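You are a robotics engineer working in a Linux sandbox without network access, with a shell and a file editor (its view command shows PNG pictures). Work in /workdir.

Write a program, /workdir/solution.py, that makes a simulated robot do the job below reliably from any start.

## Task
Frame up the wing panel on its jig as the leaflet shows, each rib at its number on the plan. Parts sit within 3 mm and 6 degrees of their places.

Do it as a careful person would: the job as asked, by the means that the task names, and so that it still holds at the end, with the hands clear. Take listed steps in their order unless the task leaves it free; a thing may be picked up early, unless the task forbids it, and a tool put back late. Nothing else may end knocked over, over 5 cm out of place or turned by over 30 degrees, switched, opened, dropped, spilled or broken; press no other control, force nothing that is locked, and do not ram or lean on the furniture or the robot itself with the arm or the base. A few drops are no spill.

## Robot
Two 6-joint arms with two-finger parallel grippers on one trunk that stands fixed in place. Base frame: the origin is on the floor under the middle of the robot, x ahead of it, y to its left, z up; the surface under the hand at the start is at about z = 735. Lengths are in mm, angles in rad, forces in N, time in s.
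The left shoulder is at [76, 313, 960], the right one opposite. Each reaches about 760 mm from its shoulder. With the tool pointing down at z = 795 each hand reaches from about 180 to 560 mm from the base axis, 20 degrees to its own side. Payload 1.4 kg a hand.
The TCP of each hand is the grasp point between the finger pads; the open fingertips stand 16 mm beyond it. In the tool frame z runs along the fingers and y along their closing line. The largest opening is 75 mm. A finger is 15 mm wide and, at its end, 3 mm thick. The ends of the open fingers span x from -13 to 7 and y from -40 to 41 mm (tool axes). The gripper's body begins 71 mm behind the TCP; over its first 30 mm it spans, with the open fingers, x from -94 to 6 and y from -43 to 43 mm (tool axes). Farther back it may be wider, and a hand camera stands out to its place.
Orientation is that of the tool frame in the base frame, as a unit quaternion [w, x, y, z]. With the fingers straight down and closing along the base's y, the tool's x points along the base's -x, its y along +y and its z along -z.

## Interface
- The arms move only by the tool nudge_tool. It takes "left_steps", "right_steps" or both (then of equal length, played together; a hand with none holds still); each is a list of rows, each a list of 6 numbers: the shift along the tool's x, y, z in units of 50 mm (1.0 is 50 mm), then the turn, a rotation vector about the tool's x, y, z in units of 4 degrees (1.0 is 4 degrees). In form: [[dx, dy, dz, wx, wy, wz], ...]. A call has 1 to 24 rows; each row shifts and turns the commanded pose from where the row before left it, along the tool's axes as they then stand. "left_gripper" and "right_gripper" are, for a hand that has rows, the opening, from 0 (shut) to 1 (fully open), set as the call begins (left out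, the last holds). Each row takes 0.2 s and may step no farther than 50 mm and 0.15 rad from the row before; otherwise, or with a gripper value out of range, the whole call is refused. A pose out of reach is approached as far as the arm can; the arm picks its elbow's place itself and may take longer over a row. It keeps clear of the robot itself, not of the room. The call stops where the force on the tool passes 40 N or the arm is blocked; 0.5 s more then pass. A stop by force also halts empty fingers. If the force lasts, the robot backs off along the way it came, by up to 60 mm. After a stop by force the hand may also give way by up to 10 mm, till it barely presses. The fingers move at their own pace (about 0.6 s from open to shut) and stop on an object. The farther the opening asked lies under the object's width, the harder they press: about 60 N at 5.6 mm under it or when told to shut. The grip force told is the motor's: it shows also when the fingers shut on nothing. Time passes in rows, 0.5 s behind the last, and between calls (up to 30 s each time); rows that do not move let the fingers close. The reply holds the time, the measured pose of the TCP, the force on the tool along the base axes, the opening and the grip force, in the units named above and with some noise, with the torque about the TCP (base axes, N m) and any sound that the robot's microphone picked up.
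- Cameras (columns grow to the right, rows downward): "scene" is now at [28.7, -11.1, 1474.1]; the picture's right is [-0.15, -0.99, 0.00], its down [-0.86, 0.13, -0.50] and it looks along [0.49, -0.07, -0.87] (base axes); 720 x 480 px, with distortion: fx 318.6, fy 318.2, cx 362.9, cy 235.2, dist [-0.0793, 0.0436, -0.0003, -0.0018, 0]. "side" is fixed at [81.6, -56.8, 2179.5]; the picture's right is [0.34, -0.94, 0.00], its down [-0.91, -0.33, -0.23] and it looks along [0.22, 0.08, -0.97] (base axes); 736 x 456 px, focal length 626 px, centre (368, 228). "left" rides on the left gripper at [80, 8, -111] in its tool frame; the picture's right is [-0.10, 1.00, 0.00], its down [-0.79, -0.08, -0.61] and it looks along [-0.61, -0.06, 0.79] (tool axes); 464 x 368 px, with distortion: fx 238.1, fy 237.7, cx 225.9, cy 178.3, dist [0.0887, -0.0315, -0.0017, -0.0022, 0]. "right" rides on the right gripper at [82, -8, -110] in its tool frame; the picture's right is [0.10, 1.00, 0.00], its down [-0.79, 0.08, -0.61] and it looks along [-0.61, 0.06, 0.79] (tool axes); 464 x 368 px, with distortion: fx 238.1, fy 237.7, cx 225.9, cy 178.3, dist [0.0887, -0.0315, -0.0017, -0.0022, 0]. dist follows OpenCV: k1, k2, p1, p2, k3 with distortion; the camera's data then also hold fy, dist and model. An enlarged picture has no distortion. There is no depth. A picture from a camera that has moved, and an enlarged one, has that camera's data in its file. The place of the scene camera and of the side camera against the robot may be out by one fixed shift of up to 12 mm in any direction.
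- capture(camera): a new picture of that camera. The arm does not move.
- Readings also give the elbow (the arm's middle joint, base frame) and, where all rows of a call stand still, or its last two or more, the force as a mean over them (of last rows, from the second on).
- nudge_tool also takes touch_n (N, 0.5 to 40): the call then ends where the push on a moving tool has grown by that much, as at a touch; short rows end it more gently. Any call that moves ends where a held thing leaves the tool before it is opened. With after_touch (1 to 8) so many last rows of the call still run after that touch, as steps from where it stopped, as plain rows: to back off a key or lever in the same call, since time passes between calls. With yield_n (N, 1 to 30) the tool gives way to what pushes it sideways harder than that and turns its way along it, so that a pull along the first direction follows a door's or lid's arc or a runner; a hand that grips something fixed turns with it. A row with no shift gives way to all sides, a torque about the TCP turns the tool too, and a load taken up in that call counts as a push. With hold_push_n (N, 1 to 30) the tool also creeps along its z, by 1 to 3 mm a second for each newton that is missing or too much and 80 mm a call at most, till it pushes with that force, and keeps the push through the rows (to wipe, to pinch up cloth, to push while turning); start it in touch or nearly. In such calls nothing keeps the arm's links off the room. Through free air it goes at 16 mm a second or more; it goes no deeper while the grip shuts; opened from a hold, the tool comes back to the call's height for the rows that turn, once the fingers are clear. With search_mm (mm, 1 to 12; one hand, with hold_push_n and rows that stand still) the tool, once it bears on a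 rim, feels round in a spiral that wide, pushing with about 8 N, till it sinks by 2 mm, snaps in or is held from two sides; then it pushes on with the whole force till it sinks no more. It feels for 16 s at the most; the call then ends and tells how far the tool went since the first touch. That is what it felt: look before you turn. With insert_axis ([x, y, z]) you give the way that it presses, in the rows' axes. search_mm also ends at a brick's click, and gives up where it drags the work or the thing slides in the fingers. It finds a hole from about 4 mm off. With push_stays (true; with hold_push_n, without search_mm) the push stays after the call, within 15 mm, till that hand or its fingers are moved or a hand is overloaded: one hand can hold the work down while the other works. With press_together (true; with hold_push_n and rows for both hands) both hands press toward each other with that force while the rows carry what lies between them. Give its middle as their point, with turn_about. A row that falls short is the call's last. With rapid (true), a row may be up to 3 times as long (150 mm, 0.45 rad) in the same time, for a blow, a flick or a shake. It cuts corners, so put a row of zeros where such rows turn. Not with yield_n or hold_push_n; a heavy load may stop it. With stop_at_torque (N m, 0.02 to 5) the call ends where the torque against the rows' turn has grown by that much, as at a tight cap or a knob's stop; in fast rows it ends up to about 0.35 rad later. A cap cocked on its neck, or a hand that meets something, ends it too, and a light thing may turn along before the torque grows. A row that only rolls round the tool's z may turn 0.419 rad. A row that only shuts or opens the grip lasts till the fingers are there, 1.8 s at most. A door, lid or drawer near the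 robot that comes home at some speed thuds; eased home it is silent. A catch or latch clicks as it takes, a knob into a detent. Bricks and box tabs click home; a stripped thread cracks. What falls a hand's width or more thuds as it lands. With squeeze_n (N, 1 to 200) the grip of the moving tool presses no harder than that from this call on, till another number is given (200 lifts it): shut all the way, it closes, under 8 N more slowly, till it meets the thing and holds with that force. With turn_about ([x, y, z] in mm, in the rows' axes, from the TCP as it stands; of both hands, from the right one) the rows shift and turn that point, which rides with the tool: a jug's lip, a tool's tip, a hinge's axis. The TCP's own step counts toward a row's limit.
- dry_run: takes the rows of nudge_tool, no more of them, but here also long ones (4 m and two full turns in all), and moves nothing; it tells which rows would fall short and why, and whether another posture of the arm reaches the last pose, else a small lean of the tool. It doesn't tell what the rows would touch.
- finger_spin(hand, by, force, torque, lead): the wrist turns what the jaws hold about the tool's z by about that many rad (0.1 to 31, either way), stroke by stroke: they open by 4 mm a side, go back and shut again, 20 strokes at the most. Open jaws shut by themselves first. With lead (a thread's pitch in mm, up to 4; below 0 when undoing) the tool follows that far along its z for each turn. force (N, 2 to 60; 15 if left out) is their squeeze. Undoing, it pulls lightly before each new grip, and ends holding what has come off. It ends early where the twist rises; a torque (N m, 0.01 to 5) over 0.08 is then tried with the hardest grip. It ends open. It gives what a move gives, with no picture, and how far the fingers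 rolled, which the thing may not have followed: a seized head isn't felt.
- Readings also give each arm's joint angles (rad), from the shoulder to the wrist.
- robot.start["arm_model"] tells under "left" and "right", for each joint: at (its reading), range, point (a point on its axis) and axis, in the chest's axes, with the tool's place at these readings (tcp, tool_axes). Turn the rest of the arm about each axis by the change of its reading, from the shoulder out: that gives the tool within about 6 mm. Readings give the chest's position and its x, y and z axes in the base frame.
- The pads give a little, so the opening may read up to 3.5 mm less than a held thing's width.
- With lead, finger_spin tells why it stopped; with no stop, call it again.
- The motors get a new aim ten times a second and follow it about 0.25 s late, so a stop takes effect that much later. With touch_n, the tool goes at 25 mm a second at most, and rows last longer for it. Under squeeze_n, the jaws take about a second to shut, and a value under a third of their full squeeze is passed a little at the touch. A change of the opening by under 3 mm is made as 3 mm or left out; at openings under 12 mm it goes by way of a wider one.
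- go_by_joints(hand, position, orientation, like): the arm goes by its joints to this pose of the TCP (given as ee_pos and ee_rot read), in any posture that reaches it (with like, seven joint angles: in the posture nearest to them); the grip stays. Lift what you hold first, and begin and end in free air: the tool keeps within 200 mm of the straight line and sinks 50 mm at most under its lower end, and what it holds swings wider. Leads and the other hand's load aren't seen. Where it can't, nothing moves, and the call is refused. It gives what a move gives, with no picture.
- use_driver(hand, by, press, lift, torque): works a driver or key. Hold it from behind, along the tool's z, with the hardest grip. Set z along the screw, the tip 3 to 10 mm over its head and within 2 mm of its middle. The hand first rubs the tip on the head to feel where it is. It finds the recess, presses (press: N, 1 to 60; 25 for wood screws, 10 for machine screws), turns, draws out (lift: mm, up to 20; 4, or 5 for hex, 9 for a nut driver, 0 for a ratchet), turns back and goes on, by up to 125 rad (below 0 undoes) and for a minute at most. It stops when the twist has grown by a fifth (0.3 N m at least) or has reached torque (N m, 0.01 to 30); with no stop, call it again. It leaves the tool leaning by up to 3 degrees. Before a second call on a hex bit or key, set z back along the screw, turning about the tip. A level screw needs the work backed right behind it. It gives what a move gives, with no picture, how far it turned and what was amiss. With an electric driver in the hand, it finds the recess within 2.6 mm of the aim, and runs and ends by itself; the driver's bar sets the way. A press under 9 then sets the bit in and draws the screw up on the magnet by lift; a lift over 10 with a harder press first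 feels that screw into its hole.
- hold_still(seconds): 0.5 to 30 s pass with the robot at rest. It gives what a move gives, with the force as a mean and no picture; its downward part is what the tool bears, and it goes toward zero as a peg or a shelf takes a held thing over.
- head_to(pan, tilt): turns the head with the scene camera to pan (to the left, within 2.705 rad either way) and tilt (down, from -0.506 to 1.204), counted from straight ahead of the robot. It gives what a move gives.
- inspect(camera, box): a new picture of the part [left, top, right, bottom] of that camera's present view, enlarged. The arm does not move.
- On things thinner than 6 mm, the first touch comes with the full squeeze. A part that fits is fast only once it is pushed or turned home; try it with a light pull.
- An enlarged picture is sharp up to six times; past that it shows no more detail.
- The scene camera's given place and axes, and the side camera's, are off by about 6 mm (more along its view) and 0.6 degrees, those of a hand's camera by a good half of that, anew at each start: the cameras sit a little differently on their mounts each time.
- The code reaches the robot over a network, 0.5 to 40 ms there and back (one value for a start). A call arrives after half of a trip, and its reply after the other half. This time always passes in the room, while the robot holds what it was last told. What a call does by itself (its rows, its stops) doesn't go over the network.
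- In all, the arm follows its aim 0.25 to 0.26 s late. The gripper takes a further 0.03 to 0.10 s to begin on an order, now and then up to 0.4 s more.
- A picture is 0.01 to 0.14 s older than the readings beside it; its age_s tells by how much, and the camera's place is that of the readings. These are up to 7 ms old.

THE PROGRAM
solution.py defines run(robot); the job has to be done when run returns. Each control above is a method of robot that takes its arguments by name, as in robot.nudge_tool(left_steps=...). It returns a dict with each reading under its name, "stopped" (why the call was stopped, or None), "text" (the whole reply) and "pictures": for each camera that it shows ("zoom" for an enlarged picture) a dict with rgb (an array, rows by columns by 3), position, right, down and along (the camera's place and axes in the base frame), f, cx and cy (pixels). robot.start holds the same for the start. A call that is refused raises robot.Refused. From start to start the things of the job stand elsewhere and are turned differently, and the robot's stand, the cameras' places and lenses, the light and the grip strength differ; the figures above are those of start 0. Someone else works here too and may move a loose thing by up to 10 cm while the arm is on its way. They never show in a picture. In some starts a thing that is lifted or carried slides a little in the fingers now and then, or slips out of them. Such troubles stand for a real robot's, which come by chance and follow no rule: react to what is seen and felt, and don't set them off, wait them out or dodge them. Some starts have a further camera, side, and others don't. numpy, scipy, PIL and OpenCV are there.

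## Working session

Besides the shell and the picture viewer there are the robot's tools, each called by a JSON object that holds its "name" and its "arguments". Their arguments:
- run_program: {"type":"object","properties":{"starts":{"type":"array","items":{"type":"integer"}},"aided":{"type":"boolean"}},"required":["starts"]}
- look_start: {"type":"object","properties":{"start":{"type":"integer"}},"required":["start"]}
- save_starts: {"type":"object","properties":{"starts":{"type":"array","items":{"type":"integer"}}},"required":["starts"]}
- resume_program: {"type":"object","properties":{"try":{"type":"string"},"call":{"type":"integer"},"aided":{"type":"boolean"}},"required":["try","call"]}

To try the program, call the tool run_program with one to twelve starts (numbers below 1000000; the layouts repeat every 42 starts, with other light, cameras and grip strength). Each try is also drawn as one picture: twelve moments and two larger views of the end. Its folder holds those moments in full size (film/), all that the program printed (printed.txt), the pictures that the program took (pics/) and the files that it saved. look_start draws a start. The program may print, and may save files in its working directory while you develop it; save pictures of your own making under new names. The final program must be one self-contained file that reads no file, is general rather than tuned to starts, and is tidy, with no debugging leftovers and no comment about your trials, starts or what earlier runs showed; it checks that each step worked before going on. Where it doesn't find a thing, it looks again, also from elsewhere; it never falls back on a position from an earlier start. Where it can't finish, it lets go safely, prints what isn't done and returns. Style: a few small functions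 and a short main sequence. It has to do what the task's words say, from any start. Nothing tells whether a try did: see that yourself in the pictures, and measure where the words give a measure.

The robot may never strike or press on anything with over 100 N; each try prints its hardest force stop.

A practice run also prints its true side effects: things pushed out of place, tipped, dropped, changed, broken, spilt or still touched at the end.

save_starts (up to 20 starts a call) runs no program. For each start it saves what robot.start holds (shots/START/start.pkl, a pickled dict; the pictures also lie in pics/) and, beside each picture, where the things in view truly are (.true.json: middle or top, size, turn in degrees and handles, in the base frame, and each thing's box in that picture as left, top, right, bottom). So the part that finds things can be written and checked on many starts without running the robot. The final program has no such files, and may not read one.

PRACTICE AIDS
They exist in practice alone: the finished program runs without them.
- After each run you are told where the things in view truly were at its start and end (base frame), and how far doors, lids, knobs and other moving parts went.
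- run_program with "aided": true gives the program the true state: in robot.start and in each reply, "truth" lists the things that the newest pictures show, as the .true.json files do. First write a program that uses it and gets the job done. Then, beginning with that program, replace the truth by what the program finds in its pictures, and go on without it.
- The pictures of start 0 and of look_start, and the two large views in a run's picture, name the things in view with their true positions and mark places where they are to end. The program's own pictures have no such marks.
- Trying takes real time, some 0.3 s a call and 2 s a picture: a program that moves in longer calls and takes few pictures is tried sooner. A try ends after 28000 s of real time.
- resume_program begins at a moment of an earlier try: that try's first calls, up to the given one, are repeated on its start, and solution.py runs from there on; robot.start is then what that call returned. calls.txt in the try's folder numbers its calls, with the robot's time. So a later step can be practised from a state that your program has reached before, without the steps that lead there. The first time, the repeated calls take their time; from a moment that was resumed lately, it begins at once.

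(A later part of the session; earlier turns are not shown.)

```bash
cd /workdir; ls; ls src dev runs | head -100; wc -l src/*
```

```text
dev
pics
runs
shots
solution.py
src
start0
dev:
__pycache__
a1.py
a2.py
a3.py
a4.py
b_shapes_G.py
ba.py
dbg.py
devlog.py
e2.py
e3.py
e4.py
e5.py
e6.py
e7.py
e8.py
fit0.py
fit1.py
fit2.py
kin.py
lib0.py
mk.sh
mont.py
s1.py
s2.py
s3.py
s4.py
s5.py
s6.py
t1.py
t10.py
t11.py
t2.py
t3.py
t4.py
t5.py
t6.py
t7.py
t8.py
t9.py
vf.py
vis0.py
vv.pkl
vv2.pkl
vv3.pkl
whole.py
x0.py
x1.py

runs:
002_start0
005_start0
006_start0
007_start0
007_start1
008_start1
009_start1
010_start0
010_start12
011_start0
011_start12
012_start0
013_start5
014_start12
014_start5
015_start0
015_start12
016_start12
017_start12
018_start12
018_start5
019_start0

src:
__pycache__
a_geo.py
b_shapes.py
c_vision.py
d_arm.py
e_bench.py
f_job.py
      0 src/__pycache__
     50 src/a_geo.py
    177 src/b_shapes.py
    266 src/c_vision.py
    226 src/d_arm.py
    226 src/e_bench.py
    179 src/f_job.py
   1124 totalwc: src/__pycache__: Is a directory
```

```bash
cd /workdir; cat src/a_geo.py src/b_shapes.py
```

```text
import copy
import itertools

import cv2
import numpy as np
from numpy.linalg import inv, norm
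from scipy.ndimage import gaussian_filter1d
from scipy.optimize import least_squares, linear_sum_assignment
from scipy.spatial.transform import Rotation

from devlog import note, deg, checkpoint, resume, spy  #DEV
# ---------------------------------------------------------------- geometry (mm, rad)

DEG = np.pi / 180
X, Y, Z = np.eye(3)


def frame(shift=(0, 0, 0), turn=(0, 0, 0)):
    """A pose from a position and a rotation vector."""
    pose = np.eye(4)
    pose[:3, :3] = cv2.Rodrigues(np.array(turn, float))[0]
    pose[:3, 3] = shift
    return pose


def twist(pose):
    """Position and rotation vector of a pose."""
    return np.r_[pose[:3, 3], Rotation.from_matrix(pose[:3, :3]).as_rotvec()]


def from_axes(position, axes):
    pose = frame(position)
    u, _, v = np.linalg.svd(np.transpose(axes))
    pose[:3, :3] = u @ v
    return pose


def carry(pose, points):
    return np.asarray(points, float) @ pose[:3, :3].T + pose[:3, 3]


def gap(a, b):
    """Shift and turn that lead from pose a to pose b, along the outer axes."""
    return np.r_[b[:3, 3] - a[:3, 3], Rotation.from_matrix(b[:3, :3] @ a[:3, :3].T).as_rotvec()]


def unit(v):
    return v / (norm(v, axis=-1, keepdims=True) + 1e-12)


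from a_geo import *
# ---------------------------------------------------------------- shapes of the kit

# How a surface looks: its log brightness, log red/blue and log green/red.
MAT, PAPER, WOOD = (-0.6, 0, 0.5), (0, 0, 0), (0, 0.6, 0)
ORANGE, STEEL, UNKNOWN = (-0.4, 1.0, -0.3), (-0.7, 0, 0), (np.nan,) * 3


class Shape:
    """Flat faces, with points along their edges and along any printed lines."""

    def __init__(self):
        self.faces, self.normals = [], np.zeros((0, 3))
        self.looks, self.patch = np.zeros((0, 3)), np.zeros(0, int)
        self.edges, self.lines, self.corners = np.zeros((0, 8)), np.zeros((0, 6)), np.zeros((0, 3))

    @staticmethod
    def along(a, b):
        count = int(np.ceil(1.3 * norm(b - a) ** 0.7))
        steps = (np.arange(count)[:, None] + 1) / (count + 1)
        return np.c_[a + steps * (b - a), np.tile(unit(b - a), (count, 1))]

    def line(self, a, b):
        self.lines = np.r_[self.lines, self.along(np.r_[a, 0.], np.r_[b, 0.])]

    def loft(self, rings, look, smooth=False):
        """Adds the solid whose cross-sections are these rings of points."""
        rings = np.array(rings, float)
        points, first = rings.reshape(-1, 3), len(self.faces)
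        index = np.arange(len(points)).reshape(rings.shape[:2])
        loops = [index[0, ::-1], index[-1]]
        loops += [np.array([a[i - 1], a[i], b[i], b[i - 1]])
                  for a, b in zip(index, index[1:]) for i in range(len(a))]
        areas = np.array([np.cross(points[f], points[np.roll(f, -1)]).sum(0) for f in loops])
        normals = unit(areas) * np.sign(sum(a @ points[f[0]] for a, f in zip(areas, loops)))
        owner = {(a, b): first + k for k, f in enumerate(loops) for a, b in zip(f, np.roll(f, -1))}
        for (a, b), face in owner.items():
            if a < b:
                row = self.along(points[a], points[b])
                self.edges = np.r_[self.edges, np.c_[row, np.tile([face, owner[b, a]], (len(row), 1))]]
        self.faces += [points[f] for f in loops]
        self.normals = np.r_[self.normals, normals]
        self.looks = np.r_[self.looks, np.tile(look, (len(loops), 1))]
        self.patch = np.r_[self.patch, first + np.arange(len(loops)) * (not smooth)]
        self.corners = np.r_[self.corners, points]
        return self

    def plate(self, outline, axis, low, high, look):
        """Adds an outline drawn out along one axis."""
        return self.loft([np.insert(np.array(outline, float), axis, w, 1) for w in (low, high)], look)

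    def post(self, x, y, profile, look):
        turn = np.arange(12) * np.pi / 6
        return self.loft([np.c_[x + r * np.cos(turn), y + r * np.sin(turn), z + 0 * turn]
                          for r, z in profile], look, smooth=True)


def box(a0, a1, b0, b1, bevel=0.0):
    if not bevel:
        return [(a0, b0), (a1, b0), (a1, b1), (a0, b1)]
    return [(a0 + bevel, b0), (a1 - bevel, b0), (a1, b0 + bevel), (a1, b1 - bevel),
            (a1 - bevel, b1), (a0 + bevel, b1), (a0, b1 - bevel), (a0, b0 + bevel)]


def slot(at, width, mouth, floor, bevel):
    """Outline of a slot with a bevelled mouth, toward growing first coordinate."""
    lip = mouth + bevel * np.sign(floor - mouth)
    a, b = at - width / 2, at + width / 2
    return [(a - bevel, mouth), (a, lip), (a, floor), (b, floor), (b, lip), (b + bevel, mouth)]


# The jig's frame: origin in the middle of the plan, x to the trailing edge, y to the root.
SPAR_X, MAT_Z, RAIL_Z = -34.5, -16.0, -4.0


def station(k):
    return 190 - 45.0 * k


def taper(y, root, tip):
    """What is root at the first rib and tip at the last one, at this y."""
    return root + (tip - root) * (station(0) - y) / 360


def leading(y):
    return taper(y, -84.58, -66.81)


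def trailing(y):
    return taper(y, 69.28, 31.28)


def web_height(y):
    return taper(y, 18.7, 11.4)


def rib_height(k):
    return taper(station(k), 24.6, 17.4)


def jig_shape():
    jig = Shape().loft([np.insert(box(b - 107, 107 - b, b - 235, 235 - b), 2, z, 1)
                        for b, z in ((0, MAT_Z + 1.2), (0, -1.1), (1.1, -0.05))], WOOD)
    jig.plate(box(-103.45, 104.7, -230.05, 230.05), 2, -0.05, 0, PAPER)
    jig.plate(box(198.5, 209.6, 0, 12.35, 1), 0, -100.7, 97.8, ORANGE)
    jig.plate(box(74.5, 80.5, 0, 3, 1), 0, SPAR_X - 5.5, SPAR_X + 5.5, ORANGE)
    pins = [(17.7, station(k) + side, 10) for k in range(9) for side in (-4.3, 4.3)]
    pins += [(36.75, -188.6, 7), (-71.4, -188.6, 10), (-0.3, -192.05, 7.8), (-42.35, -192.05, 7.8)]
    for y in (167.5, -147.5):
        for middle, half, height in ((SPAR_X, 4.4, 9), (leading(y) - 4.5, 6.85, 10), (trailing(y) + 11, 13.35, 7)):
            pins += [(middle - half, y, height), (middle + half, y, height)]
    for x, y, height in pins:
        jig.post(x, y, ((2, 0), (2, height - 3.6), (0.9, height)), STEEL)
    for y in map(station, range(9)):
        for side in (-2.49, 2.49):
            jig.line((leading(y), y + side), (trailing(y), y + side))
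    for x in (lambda y: SPAR_X - 2.92, lambda y: SPAR_X + 2.92, leading, lambda y: leading(y) - 9.06,
              trailing, lambda y: trailing(y) + 21.97):
        jig.line((x(190), 190), (x(-175), -175))
    return jig


def rib_shape(k):
    """Origin at the foot of its slot, x to the tail."""
    nose, chord, depth = taper(station(k), np.array([-49.05, 151.86, 9.45]), np.array([-31.3, 96.09, 5.6]))
    tail, height = nose + chord, rib_height(k)
    top = [(nose + x * chord, z * height) for x, z in ((0, 0.71), (0.05, 0.83), (0.17, 0.98), (0.55, 0.91), (0.8, 0.64))]
    top[3:3] = slot(0, 6.5, height, height - 5.9, 1)
    foot = [(nose, 1), (nose + 1, 0)] + slot(0, 4.6, 0, depth, 1.25) + [(tail - 1, 0), (tail, 1)]
    return Shape().plate(top + [(tail, 6.65)] + foot[::-1], 1, -2, 2, WOOD)


def web_shape():
    """Origin at the middle of its foot, x to the tip."""
    top = [(-188, web_height(198))]
    for y in map(station, range(9)):
        top += slot(10 - y, 4.6, web_height(y), web_height(y) / 2 - 0.35, 1.25)
    foot = [(-188, 0)] + slot(-67.5, 6.6, 0, 3.4, 1) + [(188, 0)]
    return Shape().plate(top + [(188, web_height(-178))] + foot[::-1], 1, -2, 2, WOOD)


def strip_shape(half_length, half_width, sweep, *heights):
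    """A wedge along x with ends cut askew, from the heights of its two sides at the root and at the tip."""
    return Shape().loft([[(x + y * sweep, y, z) for y, z in np.c_[np.array([-1, 1, 1, -1]) * half_width, (0, 0, rear, front)]]
                         for x, (front, rear) in zip((-half_length, half_length), heights)], WOOD)


def tip_shape():
    """Origin at the middle of the foot of its flat side, x along that side to the trailing edge, y to the root."""
    turn = np.linspace(0, np.pi, 11)
    outline = [(46.2, 0), *zip(46.2 * np.cos(turn), -13 - 34 * np.sin(turn)), (-46.2, 0)]
    outline += slot(-16.45, 7, 0, -6.2, 0)[1:-1] + slot(35.65, 7, 0, -6.2, 0)[1:-1]
    tip = Shape().plate(outline, 2, 0, 12, WOOD)
    for x in (-24.4, 17.6):
        tip.post(x, -19, ((2.6, 12), (2.6, 12.05)), (-1.2, 0.6, 0))
    return tip


def fingertip_shape(width):
    """The very ends of the fingers, in the tool's frame."""
    tips = Shape()
    for side in (-1, 1):
        tips.loft([np.insert(box(back, 6.6, side * (width / 2 + 0.1), side * (width / 2 + thick)), 2, z, 1)
                   for back, thick, z in ((-3.75, 3.0, 16), (-18.2, 5.8, 0))], (-2, 0, 0))
    tips.edges = tips.edges[tips.edges[:, 2] > 1]
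    return tips


def hand_shape(width):
    """Generous outlines of the fingers and the gripper's body, in the tool's frame."""
    hand = Shape().plate(box(-96, 10, -46, 46), 2, -190, -62, UNKNOWN)
    for side in (-1, 1):
        hand.loft([np.insert(box(back, 8.5, side * (width / 2 - 0.5), side * (width / 2 + thick)), 2, z, 1)
                   for back, thick, z in ((-7, 5, 18), (-32, 12, -12), (-96, 34, -62))], UNKNOWN)
    return hand
```

```bash
cd /workdir; cat src/c_vision.py src/d_arm.py
```

```text
from b_shapes import *
# ---------------------------------------------------------------- fitting shapes to pictures

LINE = 3
RANDOM = np.random.default_rng(0)


def camera_pose(picture):
    return from_axes(picture["position"], [picture[k] for k in ("right", "down", "along")])


def enlarged(robot, camera, pose, points):
    """A new picture, from the camera at this pose, that just takes in these points (or everything)."""
    points = np.array([[-9, -9, 1], [9, 9, 1.]]) if points is None else carry(inv(pose), points)
    told = robot.start["pictures"][camera]
    size = np.array(told["rgb"].shape[1::-1])
    uv = np.clip(points[:, :2] / np.maximum(points[:, 2:], 1) * told["f"] + (told["cx"], told["cy"]), 0, size)
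    half = size / 2 * np.clip((np.ptp(uv, axis=0) / size).max(), 0.2, 1)
    middle = np.clip((uv.min(0) + uv.max(0)) / 2, half, size - half)
    area = np.clip(np.r_[middle - half, middle + half], 0, np.r_[size, size])
    return robot.inspect(camera=camera, box=area.tolist())["pictures"]["zoom"]


def padded(points, margin):
    """The points, each moved by the margin along every axis, either way."""
    return (np.reshape(points, (-1, 1, 3)) + margin * np.r_[np.eye(3), -np.eye(3)]).reshape(-1, 3)


class View:
    """An undistorted picture and the pose of its camera."""

    def __init__(self, picture, pose):
        self.rgb, self.pose = picture["rgb"].astype(np.float32), pose
        self.f, self.centre = picture["f"], np.array([picture["cx"], picture["cy"]]) - 0.5
        self.size = np.array(self.rgb.shape[1::-1])

    def project(self, points):
        p = carry(inv(self.pose), points)
        return p[..., :2] / np.maximum(p[..., 2:], 1) * self.f + self.centre

    def on_plane(self, uv, height):
        """The points at this height that are seen at these pixels."""
        rays = np.insert((uv - self.centre) / self.f, 2, 1, -1) @ self.pose[:3, :3].T
        return self.pose[:3, 3] + rays * (height - self.pose[2, 3]) / rays[..., 2:]

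    def around(self, points, margin):
        """The part of this view around these points."""
        uv, part = self.project(points), copy.copy(self)
        low = np.clip(uv.min(0) - margin, 0, self.size - 16).astype(int)
        high = np.clip(uv.max(0) + margin, low + 16, self.size).astype(int)
        part.rgb, part.centre, part.size = self.rgb[low[1]:high[1], low[0]:high[0]], self.centre - low, high - low
        return part

    def inside(self, uv, margin):
        return ((uv > margin) & (uv < self.size - 1 - margin)).all(-1)

    def motion(self, points, pivot):
        """How the points move in the picture with each shift and turn about the pivot."""
        axes = pivot[:3, :3].T
        moves = np.concatenate([np.broadcast_to(axes, (len(points), 3, 3)),
                                np.cross(axes, (points - pivot[:3, 3])[:, None])], 1)
        return (self.project(points[:, None] + 1e-4 * moves) - self.project(points)[:, None]) * 1e4


def tones(rgb):
    r, g, b = np.moveaxis(np.log(np.maximum(rgb, 0) + 10), -1, 0)
    return np.stack([(r + g) / 2, r - b, g - r], -1)


def clip_near(face):
    if face[:, 2].min() > 15:
        return face
    kept = []
    for a, b in zip(np.roll(face, 1, 0), face):
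        if (a[2] > 15) != (b[2] > 15):
            kept.append(a + (b - a) * (15 - a[2]) / (b[2] - a[2]))
        if b[2] > 15:
            kept.append(b)
    return np.array(kept)


def render(view, things):
    """The number of the face seen at each pixel, counted through all things; -1 where there is none."""
    seen, nearness = np.full(view.size[::-1], -1), np.zeros(view.size[::-1], np.float32)
    u, v = (((np.arange(n) - c) / view.f).astype(np.float32) for n, c in zip(view.size, view.centre))
    first = 0
    for shape, pose in things:
        local = inv(view.pose) @ pose
        points = carry(local, np.concatenate(shape.faces))
        starts = np.cumsum([0] + [len(f) for f in shape.faces])
        normals = shape.normals @ local[:3, :3].T
        reach = (normals * points[starts[:-1]]).sum(1)
        beyond = np.c_[points[:, :2] < points[:, 2:] * (u[0], v[0]), points[:, :2] > points[:, 2:] * (u[-1], v[-1])]
        for k in np.flatnonzero((reach < -1e-3) & ~np.logical_and.reduceat(beyond, starts[:-1]).any(1)):
            face = clip_near(points[starts[k]:starts[k + 1]])
            if len(face) < 3:
                continue
            uv = face[:, :2] / face[:, 2:] * view.f + view.centre
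            (u0, v0), (u1, v1) = np.maximum(uv.min(0), 0).astype(int), np.minimum(uv.max(0) + 2, view.size).astype(int)
            if u0 < u1 and v0 < v1:
                mask = cv2.fillPoly(np.zeros((v1 - v0, u1 - u0), np.uint8),
                                    [np.round((uv - (u0, v0)) * 16).astype(np.int32)], 1, shift=4)
                a, b, c = (normals[k] / reach[k]).astype(np.float32)
                near = a * u[u0:u1] + (b * v[v0:v1, None] + c)
                front = (mask > 0) & (near > nearness[v0:v1, u0:u1])
                nearness[v0:v1, u0:u1][front], seen[v0:v1, u0:u1][front] = near[front], first + k
        first += len(shape.faces)
    return seen


def features(view, things, others):
    """Visible edge and line points of the things, as rows of: point, picture normal, tone, weight."""
    seen = render(view, things + others)
    starts = np.cumsum([0] + [len(shape.faces) for shape, _ in things + others])
    patch = np.concatenate([s.patch + k for (s, _), k in zip(things + others, starts)] + [[-1]])
    normals = np.concatenate([s.normals @ pose[:3, :3].T for s, pose in things + others] + [[Z]])
    looks = np.concatenate([s.looks for s, _ in things + others] + [[UNKNOWN]])
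    looks[:, 0] += 0.9 * (np.maximum(normals[:, 2], 0) - 1)
    rows = [np.zeros((0, 7))]
    for (shape, pose), first in zip(things, starts):
        for marks in (shape.edges, shape.lines):
            points = carry(pose, marks[:, :3])
            uv = view.project(points)
            across = unit(view.project(points + 0.1 * marks[:, 3:6] @ pose[:3, :3].T) - uv)[:, ::-1] * (1, -1)
            keep = view.inside(uv, 6) & ((points - view.pose[:3, 3]) @ view.pose[:3, 2] > 20)
            marks, points, uv, across = marks[keep], points[keep], uv[keep], across[keep]
            at = np.round(uv[:, None] + across[:, None] * np.array([-3.5, -1.6, 1.6, 3.5])[:, None]).astype(int)
            beside = seen[at[..., 1], at[..., 0]]
            if marks.shape[1] == 6:
                tone, weight = np.full(len(uv), LINE), 2.0 * (np.abs(looks[beside] - PAPER) < 0.05).all((1, 2))
            else:
                own = marks[:, 6:].astype(int) + first
                facing = (normals[own] * (view.pose[:3, 3] - points)[:, None]).sum(2) > 0
                shown = (patch[beside[:, 1:3], None] == patch[own][:, None]).any(1) & facing
                bare = (beside >= first) & (beside < first + len(shape.faces))
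                outline = (facing.sum(1) == 1) & (shown.any(1) | (bare[:, 1] != bare[:, 2]))
                crease = shown.all(1) & (patch[own[:, 0]] != patch[own[:, 1]])
                step = np.nan_to_num(looks[beside[:, 2]] - looks[beside[:, 1]]) * (0.4, 1, 0.9)
                tone = np.abs(step).argmax(1)
                step = step[np.arange(len(tone)), tone]
                clean = (np.abs(looks[beside[:, ::2]] - looks[beside[:, 1::2]]) < 0.25).all((1, 2))
                weight = (outline | crease) * (np.abs(step) > 0.15) * np.where(clean, 1, 0.2)
                across = across * np.sign(step)[:, None]
            rows.append(np.c_[points, across, tone, weight][weight > 0])
    return np.concatenate(rows)


def candidates(view, rows, reach):
    """For each feature the offsets along its normal where the picture has such an edge, and their weights."""
    uv, across, tone = view.project(rows[:, :3]), rows[:, 3:5], rows[:, 5].astype(int)
    steps = np.arange(-reach - 4, reach + 4.1, 0.5)
    profile = 0
    for slide in (-2.25, -0.75, 0.75, 2.25):
        at = (uv + slide * across[:, ::-1] * (1, -1))[:, None] + steps[:, None] * across[:, None]
        profile += cv2.remap(view.rgb, at.astype(np.float32), None, cv2.INTER_CUBIC, None, cv2.BORDER_REPLICATE) / 4
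    toned = tones(gaussian_filter1d(profile, 1.2, 1))
    rise = (toned[:, 10:-2] - toned[:, 2:-10])[np.arange(len(uv)), :, tone % LINE]
    sharp = norm(gaussian_filter1d(profile, 1.6, 1, order=1), axis=2)[:, 6:-6]
    left, middle, right = toned[:, :-12, 0], toned[:, 6:-6, 0], toned[:, 12:, 0]
    line = (tone == LINE)[:, None]
    peak = np.where(line, (left + right) / 2 - middle, sharp)
    strength = np.where(line, (np.minimum(left, right) - middle - 0.008) / 0.05, np.minimum(rise / 0.15, sharp / 2.5) - 0.2)
    a, b, c = peak[:, :-2], peak[:, 1:-1], peak[:, 2:]
    top = (b > a) & (b >= c)
    offset = steps[7:-7] + 0.25 * (a - c) / np.where(top, a - 2 * b + c, 1e9)
    weight = np.clip(strength[:, 1:-1], 0, 1) * top
    weight *= np.sqrt(np.abs(b) / (np.abs(b * (weight > 0)).max(1, keepdims=True) + 1e-9))
    best = np.argsort(-weight, 1)[:, :3]
    return np.take_along_axis(offset, best, 1), np.take_along_axis(weight, best, 1)


def edge_maps(view, kinds):
    """Half-size maps of how much each place looks like a feature of a kind (tone and one of 16 directions)."""
    toned = tones(cv2.GaussianBlur(view.rgb, (0, 0), 0.9))
    slopes = [cv2.resize(cv2.Sobel(toned, -1, *d), None, fx=0.5, fy=0.5, interpolation=cv2.INTER_AREA) for d in ((1, 0), (0, 1))]
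    light, maps = np.ascontiguousarray(toned[..., 0]), []
    for tone, turn in (divmod(kind, 16) for kind in kinds):
        c, s = np.cos(turn * np.pi / 8), np.sin(turn * np.pi / 8)
        if tone == LINE:
            sides = [np.roll(light, (round(k * s), round(k * c)), (0, 1)) for k in (-3, 3)]
            strength = cv2.resize(np.maximum(np.minimum(*sides) - light, 0), slopes[0].shape[1::-1], interpolation=cv2.INTER_AREA) / 0.04
        else:
            du, dv = slopes[0][..., tone], slopes[1][..., tone]
            strength = (c * du + s * dv - 1.2 * np.abs(s * du - c * dv)) / (0.6, 0.35, 0.3)[tone]
        maps.append(np.clip(strength - 0.2, 0, 1).astype(np.float32))
    return maps


def search(views, found, pivot, spread):
    """The likeliest shift and turn about the pivot, in units of the spread, from coarse to fine."""
    flow = np.concatenate([v.motion(r[:, :3], pivot) for v, r in zip(views, found)]) * spread[:, None]
    rows = np.concatenate(found)
    slope = np.einsum("nkj,nj->nk", flow, rows[:, 3:5])
    lever = ((slope @ inv(slope.T @ slope / len(rows) + 4 * np.eye(6))) * slope).sum(1) * np.sqrt(rows[:, 6]) + 1e-9
    chosen = np.searchsorted(np.cumsum(lever), (np.arange(300) + 0.5) / 300 * lever.sum())
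    flow, rows = flow[chosen], rows[chosen]
    source = np.repeat(np.arange(len(views)), [len(r) for r in found])[chosen]
    kind = rows[:, 5].astype(int) * 16 + np.round(np.arctan2(rows[:, 4], rows[:, 3]) * 8 / np.pi).astype(int) % 16
    pairs, layer = np.unique(np.c_[source, kind], axis=0, return_inverse=True)
    maps = sum((edge_maps(v, pairs[pairs[:, 0] == k, 1]) for k, v in enumerate(views)), [])
    uv = np.concatenate([v.project(r[:, :3]) for v, r in zip(views, found)])[chosen]
    metric = np.einsum("nkj,nlj->kl", flow, flow) / len(flow)
    height, width = np.max([m.shape for m in maps], 0) + 2
    blur, best, scatter = max(np.sqrt(np.trace(metric)) / 5, 1.5), np.zeros((1, 6)), np.eye(6) * 1.3
    while blur > 1.2:
        stack = np.zeros((len(maps), height, width), np.float32)
        for k, m in enumerate(maps):
            soft = cv2.GaussianBlur(m, (0, 0), blur / 2)
            soft = (soft - 0.6 * cv2.blur(soft, (int(3 * blur) | 1,) * 2)) * blur
            stack[k, 1:m.shape[0] + 1, 1:m.shape[1] + 1] = np.minimum(soft, 1)
        for count in (4000, 1500):
            trial = np.r_[best, best[RANDOM.integers(len(best), size=count)] + RANDOM.normal(size=(count, 6)) @ scatter.T]
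            at = [np.clip((uv[:, j] + trial @ flow[..., j].T) / 2 + 1.25, 0, n - 1).astype(int) for j, n in enumerate((width, height))]
            score = stack[layer.ravel(), at[1], at[0]].mean(1) - 0.002 * (trial ** 2).sum(1)
            best = trial[np.argsort(-score)[:25]]
            scatter = np.linalg.cholesky(inv(2 * np.eye(6) + metric / (0.6 * blur) ** 2))
        blur /= 1.8
    return best[0]


class Fit:
    """Moves things about a pivot, within a spread along its axes, till their edges lie on the pictures'.

    move: the change of their poses. support: the share of their edges that was found.
    doubt: what is left of the spread.
    """

    def __init__(self, views, things, others, pivot, spread, wide=True):
        self.args = [(v.rgb.astype(np.uint8), v.pose.copy(), v.f, v.centre) for v in views], things, others, pivot, spread  #DEV
        spread = np.array(spread, float) * (1, 1, 1, DEG, DEG, DEG)
        self.move, self.support, self.doubt, self.count = np.eye(4), 0.0, spread, 0
        state, corners = np.zeros(6), np.concatenate([carry(pose, shape.corners) for shape, pose in things])
        views = [v.around(padded(corners, 3 * spread[:3].max()), 30) for v in views]
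        views = [v for v in views if v.size.min() > 20]
        for reach in (None,) * wide + (6, 3):
            here = pivot @ frame(*(state * spread).reshape(2, 3))
            found = [features(v, [(s, self.move @ p) for s, p in things], others) for v in views]
            used = [(v, r) for v, r in zip(views, found) if len(r) > 3]
            if sum(len(r) for _, r in used) < 15:
                self.support = 0.0
                return
            if reach:
                state = self.refine(used, here, spread, state, reach)
            else:
                state = search(*zip(*used), here, spread)
            self.move = pivot @ frame(*(state * spread).reshape(2, 3)) @ inv(pivot)

    def refine(self, used, pivot, spread, start, reach):
        rows = np.concatenate([r for _, r in used])
        slope = np.concatenate([np.einsum("nkj,nj->nk", v.motion(r[:, :3], pivot), r[:, 3:5]) for v, r in used]) * spread
        offset, strength = (np.concatenate(c) for c in zip(*(candidates(v, r, reach) for v, r in used)))
        step = np.zeros(6)
        for width in np.geomspace(reach / 2, reach / 4, 8):
            belief = strength * np.exp(-0.5 * ((offset - (slope @ step)[:, None]) / width) ** 2)
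            belief /= belief.sum(1, keepdims=True) + 0.1
            weight = belief * rows[:, 6:]
            knowledge = slope.T @ (slope * weight.sum(1, keepdims=True)) + np.eye(6)
            step = np.linalg.solve(knowledge, slope.T @ (weight * offset).sum(1) - start)
        total = slope.T @ (slope * rows[:, 6:]) + np.eye(6)
        lever = ((slope @ inv(total)) * slope).sum(1) * rows[:, 6]
        self.support = lever @ belief.sum(1) / lever.sum()
        self.doubt, self.count = np.sqrt(np.diag(inv(knowledge))) * spread, int(belief.sum())
        self.used, self.belief, self.resid = used, belief.sum(1), (belief * (offset - (slope @ step)[:, None])).sum(1) / (belief.sum(1) + 1e-9)  #DEV
        return start + step


from c_vision import *
# ---------------------------------------------------------------- the arms

JOINTS = [0, 1, 3, 4, 5, 6]
FRICTION = np.array([6, 18, 12, 11, 12, 9]) * 1e-3   # how far each joint trails its command
JIG_TOP, FULL_OPENING = 763.0, 75.0
FINGERTIPS = np.array([1.5, 0, 16])
TRAVEL_Z = 85.0
DOWN = frame(turn=np.pi * Y)


class Trouble(Exception):
    """A step did not work."""


def tool_pose(position, yaw=0.0, pitch=0.0, roll=0.0):
    """Fingers down, the camera behind them when facing yaw; with pitch they point ahead, with roll to the right."""
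    return frame(position, yaw * DEG * Z) @ frame(turn=-pitch * DEG * Y) @ frame(turn=-roll * DEG * X) @ DOWN


class Arm:
    """One arm. Poses are true ones in the jig's frame; q is what the joints read."""

    def __init__(self, robot, side):
        self.robot, self.side, self.sign = robot, side, 1 if side == "left" else -1
        model, chest = robot.start["arm_model"][side], np.array(robot.start["chest position"])
        self.at, self.range = (np.array(model[k])[JOINTS] for k in ("at", "range"))
        self.range = self.range + (0.05, -0.05)
        self.range[2, 0] = 0.5    # the elbow stays clear of its straight position
        self.points, self.axes = np.array(model["point"])[JOINTS] + chest, unit(np.array(model["axis"])[JOINTS])
        self.home = from_axes(model["tcp"] + chest, model["tool_axes"])
        self.base, self.errors, self.local = np.eye(4), np.zeros(12), np.eye(4)
        self.held, self.grip = None, np.eye(4)
        self.read(robot.start)
        self.aim = self.q
        self.command = self.chain(self.q)[0]
        self.told_mount = inv(self.command) @ camera_pose(robot.start["pictures"][side])
        self.mount = self.told_mount

    def read(self, reply):
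        pose = frame(reply[self.side + "_ee_pos"], Rotation.from_quat(np.roll(reply[self.side + "_ee_rot"], -1)).as_rotvec())
        self.q = np.array(reply[self.side + "_joint angles"])[JOINTS]
        self.sharpen(pose, (10, 10, 10, 1000, 1000, 1000), 1000)
        self.width, self.reply = reply[self.side + "_width"], reply

    def sharpen(self, pose, weight, joint_weight):
        """Improves the rounded joint readings with a reading of the tool's pose."""
        now, points, axes = self.chain(self.q)
        slope = np.c_[np.cross(axes, now[:3, 3] - points), axes] * weight
        self.q = self.q + np.linalg.solve(slope @ slope.T + np.eye(6) * joint_weight ** 2, slope @ (gap(now, pose) * weight))

    def chain(self, q):
        """The tool's pose as the robot reckons it, and the points and axes of the joints."""
        pose, points, axes = np.eye(4), np.zeros((6, 3)), np.zeros((6, 3))
        for j in range(6):
            points[j], axes[j] = carry(pose, self.points[j]), pose[:3, :3] @ self.axes[j]
            link = frame(turn=self.axes[j] * (q[j] - self.at[j]))
            link[:3, 3] = self.points[j] - link[:3, :3] @ self.points[j]
            pose = pose @ link
        return pose @ self.home, points, axes

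    def true_angles(self, q, errors):
        """Each joint has an offset, and the shoulder and elbow sag with the arm's reach."""
        sag = np.array([0, np.sin(q[1]), np.sin(q[1] + q[2] - 0.24), 0, 0, 0])
        return q + errors[:6] + errors[6:] * sag

    def pose(self, q=None):
        return self.local @ self.base @ self.chain(self.true_angles(self.q if q is None else q, self.errors))[0]

    def solve(self, goal, q):
        """Joint readings for a pose, starting from q, and how far they miss it (mm)."""
        weight = np.array([1, 1, 1, 150, 150, 150])
        goal = inv(self.local @ self.base) @ goal
        last = np.inf
        for _ in range(60):
            pose, points, axes = self.chain(self.true_angles(q, self.errors))
            miss = gap(pose, goal) * weight
            if norm(miss) < 0.01 or abs(last - norm(miss)) < 0.003 * norm(miss):
                break
            last = norm(miss)
            slope = np.c_[np.cross(axes, pose[:3, 3] - points), axes].T * weight[:, None]
            step = np.linalg.solve(slope.T @ slope + np.eye(6) * 5 * last, slope.T @ miss)
            q = np.clip(q + step / max(1, 2 * np.abs(step).max()), *self.range.T)
        return q, norm(miss)

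    def reach(self, goal):
        """Joint readings for a pose, or None where it is out of reach."""
        x, y, _ = carry(inv(self.base), goal[:3, 3]) - self.points[0]
        if norm(carry(inv(self.base) @ goal, (-44, 0, -240))[:2] - self.points[0, :2]) > 590:
            return None
        roll = self.yaw(goal) - np.arctan2(y, x)
        q, miss = self.solve(goal, np.array([-self.sign * np.arctan2(y, x), 0.8, 1.4, 0.9, 1.57, self.sign * np.clip(roll, -2, 2)]))
        return q if miss < 0.2 else None

    def yaw(self, pose):
        """The turn of the tool about the vertical, on the branch that the wrist can reach."""
        turn = (pose @ DOWN)[:2, :2]
        x, y, _ = carry(inv(self.base), pose[:3, 3]) - self.points[0]
        outward = np.arctan2(y, x)
        return outward + (np.arctan2(turn[1, 0] - turn[0, 1], np.trace(turn)) - outward + np.pi) % (2 * np.pi) - np.pi

    def send(self, path, opening=None, **options):
        """Commands these joint angles, row by row. Raises Trouble when the arm was stopped."""
        poses = []
        for q in path:
            before = poses[-1] if poses else self.command
            step = gap(before, self.chain(q)[0])
            count = int(max(norm(step[:3]) / 42, norm(step[3:]) / 0.13)) + 1
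            poses += [self.chain(self.aim + (q - self.aim) * (k + 1) / count)[0] for k in range(count)]
            self.aim = q
        if opening is not None:
            options[self.side + "_gripper"] = float(np.clip(opening / FULL_OPENING, 0, 1))
        for first in range(0, len(poses), 24):
            rows = []
            for pose in poses[first:first + 24]:
                rows.append((twist(inv(self.command) @ pose) / ([50] * 3 + [4 * DEG] * 3)).tolist())
                self.command = pose
            self.read(self.robot.nudge_tool(**{self.side + "_steps": rows}, **options))
            if self.reply["stopped"]:
                self.aim, self.command = self.q, self.chain(self.q)[0]
                raise Trouble(f"the {self.side} arm {self.reply['stopped']}")

    def line(self, start, goal, q, step=30.0):
        """Joint readings along the straight way between two poses."""
        ends = []
        for pose in (start, goal):
            yaw = self.yaw(pose)
            ends.append(np.r_[twist(pose @ DOWN @ frame(turn=-yaw * Z)), yaw])
        change = ends[1] - ends[0]
        count, path = int(max(norm(change[:3]) / step, norm(change[3:]) / 0.11)) + 1, []
        for k in range(count):
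            at = ends[0] + change * (k + 1) / count
            q = self.solve(frame(at[:3], at[3:6]) @ frame(turn=at[6] * Z) @ DOWN, q)[0]
            path.append(q)
        return path

    def lead(self, path):
        """Commands that make the joints follow a path in spite of their friction."""
        commands, before, ahead = [], self.q, self.aim - self.q
        for q in path:
            ahead = np.clip(ahead + 8 * (q - before), -FRICTION, FRICTION)
            commands.append(q + ahead)
            before = q
        return commands

    def go(self, *goals, step=30.0, opening=None):
        """Moves in straight lines through the poses."""
        path, start = [self.q], self.pose()
        for goal in goals:
            path += self.line(start, goal, path[-1], step)
            start = goal
        commands = self.lead(path[1:])
        self.send(commands + commands[-1:] * 2, opening)

    def travel(self, goal, opening=None):
        """Goes up, across and down to a pose."""
        start = self.pose()
        height = max(TRAVEL_Z, min(start[2, 3], goal[2, 3]))
        self.go(*(frame(max(height - p[2, 3], 0) * Z) @ p for p in (start, goal)), goal, opening=opening)

    def park(self, out=460.0, up=240.0):
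        """Goes aside, clear of the mat."""
        self.travel(self.base @ tool_pose((250, self.sign * out, JIG_TOP + up), self.sign * 20))
        self.local = np.eye(4)

    def settle(self, goal, tolerance=1.0, tries=3):
        """Comes to a nearby pose with a slow run-up from above, so that every joint stops on a known side of its play."""
        q, miss = self.solve(goal, self.q)
        if miss > 1:
            raise Trouble(f"the {self.side} arm cannot reach that pose")
        way = np.ones(6)
        way[1:4] = np.sign(self.solve(frame(-2 * Z) @ goal, q)[0] - q + 1e-9)[1:4]
        ahead = way * FRICTION
        for _ in range(tries):
            self.send([q + ahead - 3.6 * way * FRICTION * left for left in np.r_[1, 1, np.linspace(1, 0, 7), 0]])
            error = gap(goal, self.pose())
            note('      settle', deg(error), (self.q - q) * 1000)  #DEV
            if norm(error[:2]) + abs(error[2]) / 3 + 100 * norm(error[3:]) < tolerance:
                break
            ahead = ahead + 0.7 * (q - self.q)

    def lower(self, start, depth):
        """Goes straight down from the pose it has settled at."""
        ahead = self.aim - self.q
        path = self.line(start, frame(-depth * Z) @ start, self.q, step=2.5)
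        self.send([q + ahead for q in path + path[-1:]])
        note('      lower', deg(gap(frame(-depth * Z) @ start, self.pose())), self.reply[self.side + '_contact_force'])  #DEV

    def fingers(self, opening):
        self.send([self.aim] * 4, opening)

    def look(self, points=None):
        """A view of these points from the hand's camera."""
        picture = enlarged(self.robot, self.side, self.pose() @ self.mount, points)
        self.sharpen(camera_pose(picture) @ inv(self.told_mount), (10, 10, 10, 3000, 3000, 3000), 100)
        return View(picture, self.pose() @ self.mount)

    def body(self):
        return hand_shape(self.width), self.pose()

    def find_fingertips(self, background):
        """Corrects the camera's place on the hand by where it sees the open fingertips."""
        tips = fingertip_shape(self.width)
        view = self.look(padded(carry(self.pose(), tips.corners), 12))
        fit = Fit([view], [(tips, self.pose())], background, self.pose(), [4, 3, 4, 0.05, 0.05, 0.05])
        note('fingertips', fit.support, twist(inv(self.pose()) @ fit.move @ self.pose()), fit=fit)  #DEV
        if fit.support < 0.5:
            raise Trouble(f"the {self.side} fingertips are not seen")
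        self.mount = inv(fit.move @ self.pose()) @ view.pose

    def calibrate(self, sightings, base, mount):
        """Fits the joints' errors, the base's place and the camera's turn to (q, camera pose) pairs."""
        self.local = np.eye(4)
        spread = np.r_[[0.06] * 6, [0.02] * 6, 8, 8, 4, 0.002, 0.002, 0.015, 0.008, 0.008, 0.008]

        def adopt(state):
            x = state * spread
            turn = frame(FINGERTIPS, x[18:]) @ frame(-FINGERTIPS)
            self.errors, self.base, self.mount = x[:12], frame(x[12:15], x[15:18]) @ base, turn @ mount
            misses = [gap(self.pose(q) @ self.mount, seen) * (1, 1, 1, 200, 200, 200) for q, seen in sightings]
            return np.r_[np.ravel(misses), state]

        left = adopt(least_squares(adopt, np.zeros(len(spread)), loss="soft_l1", f_scale=2.0).x)
        if len(sightings) > 5: note('calibrated', self.errors * 1000, left[-9:], '\n', left[:-21].reshape(-1, 6))  #DEV
```

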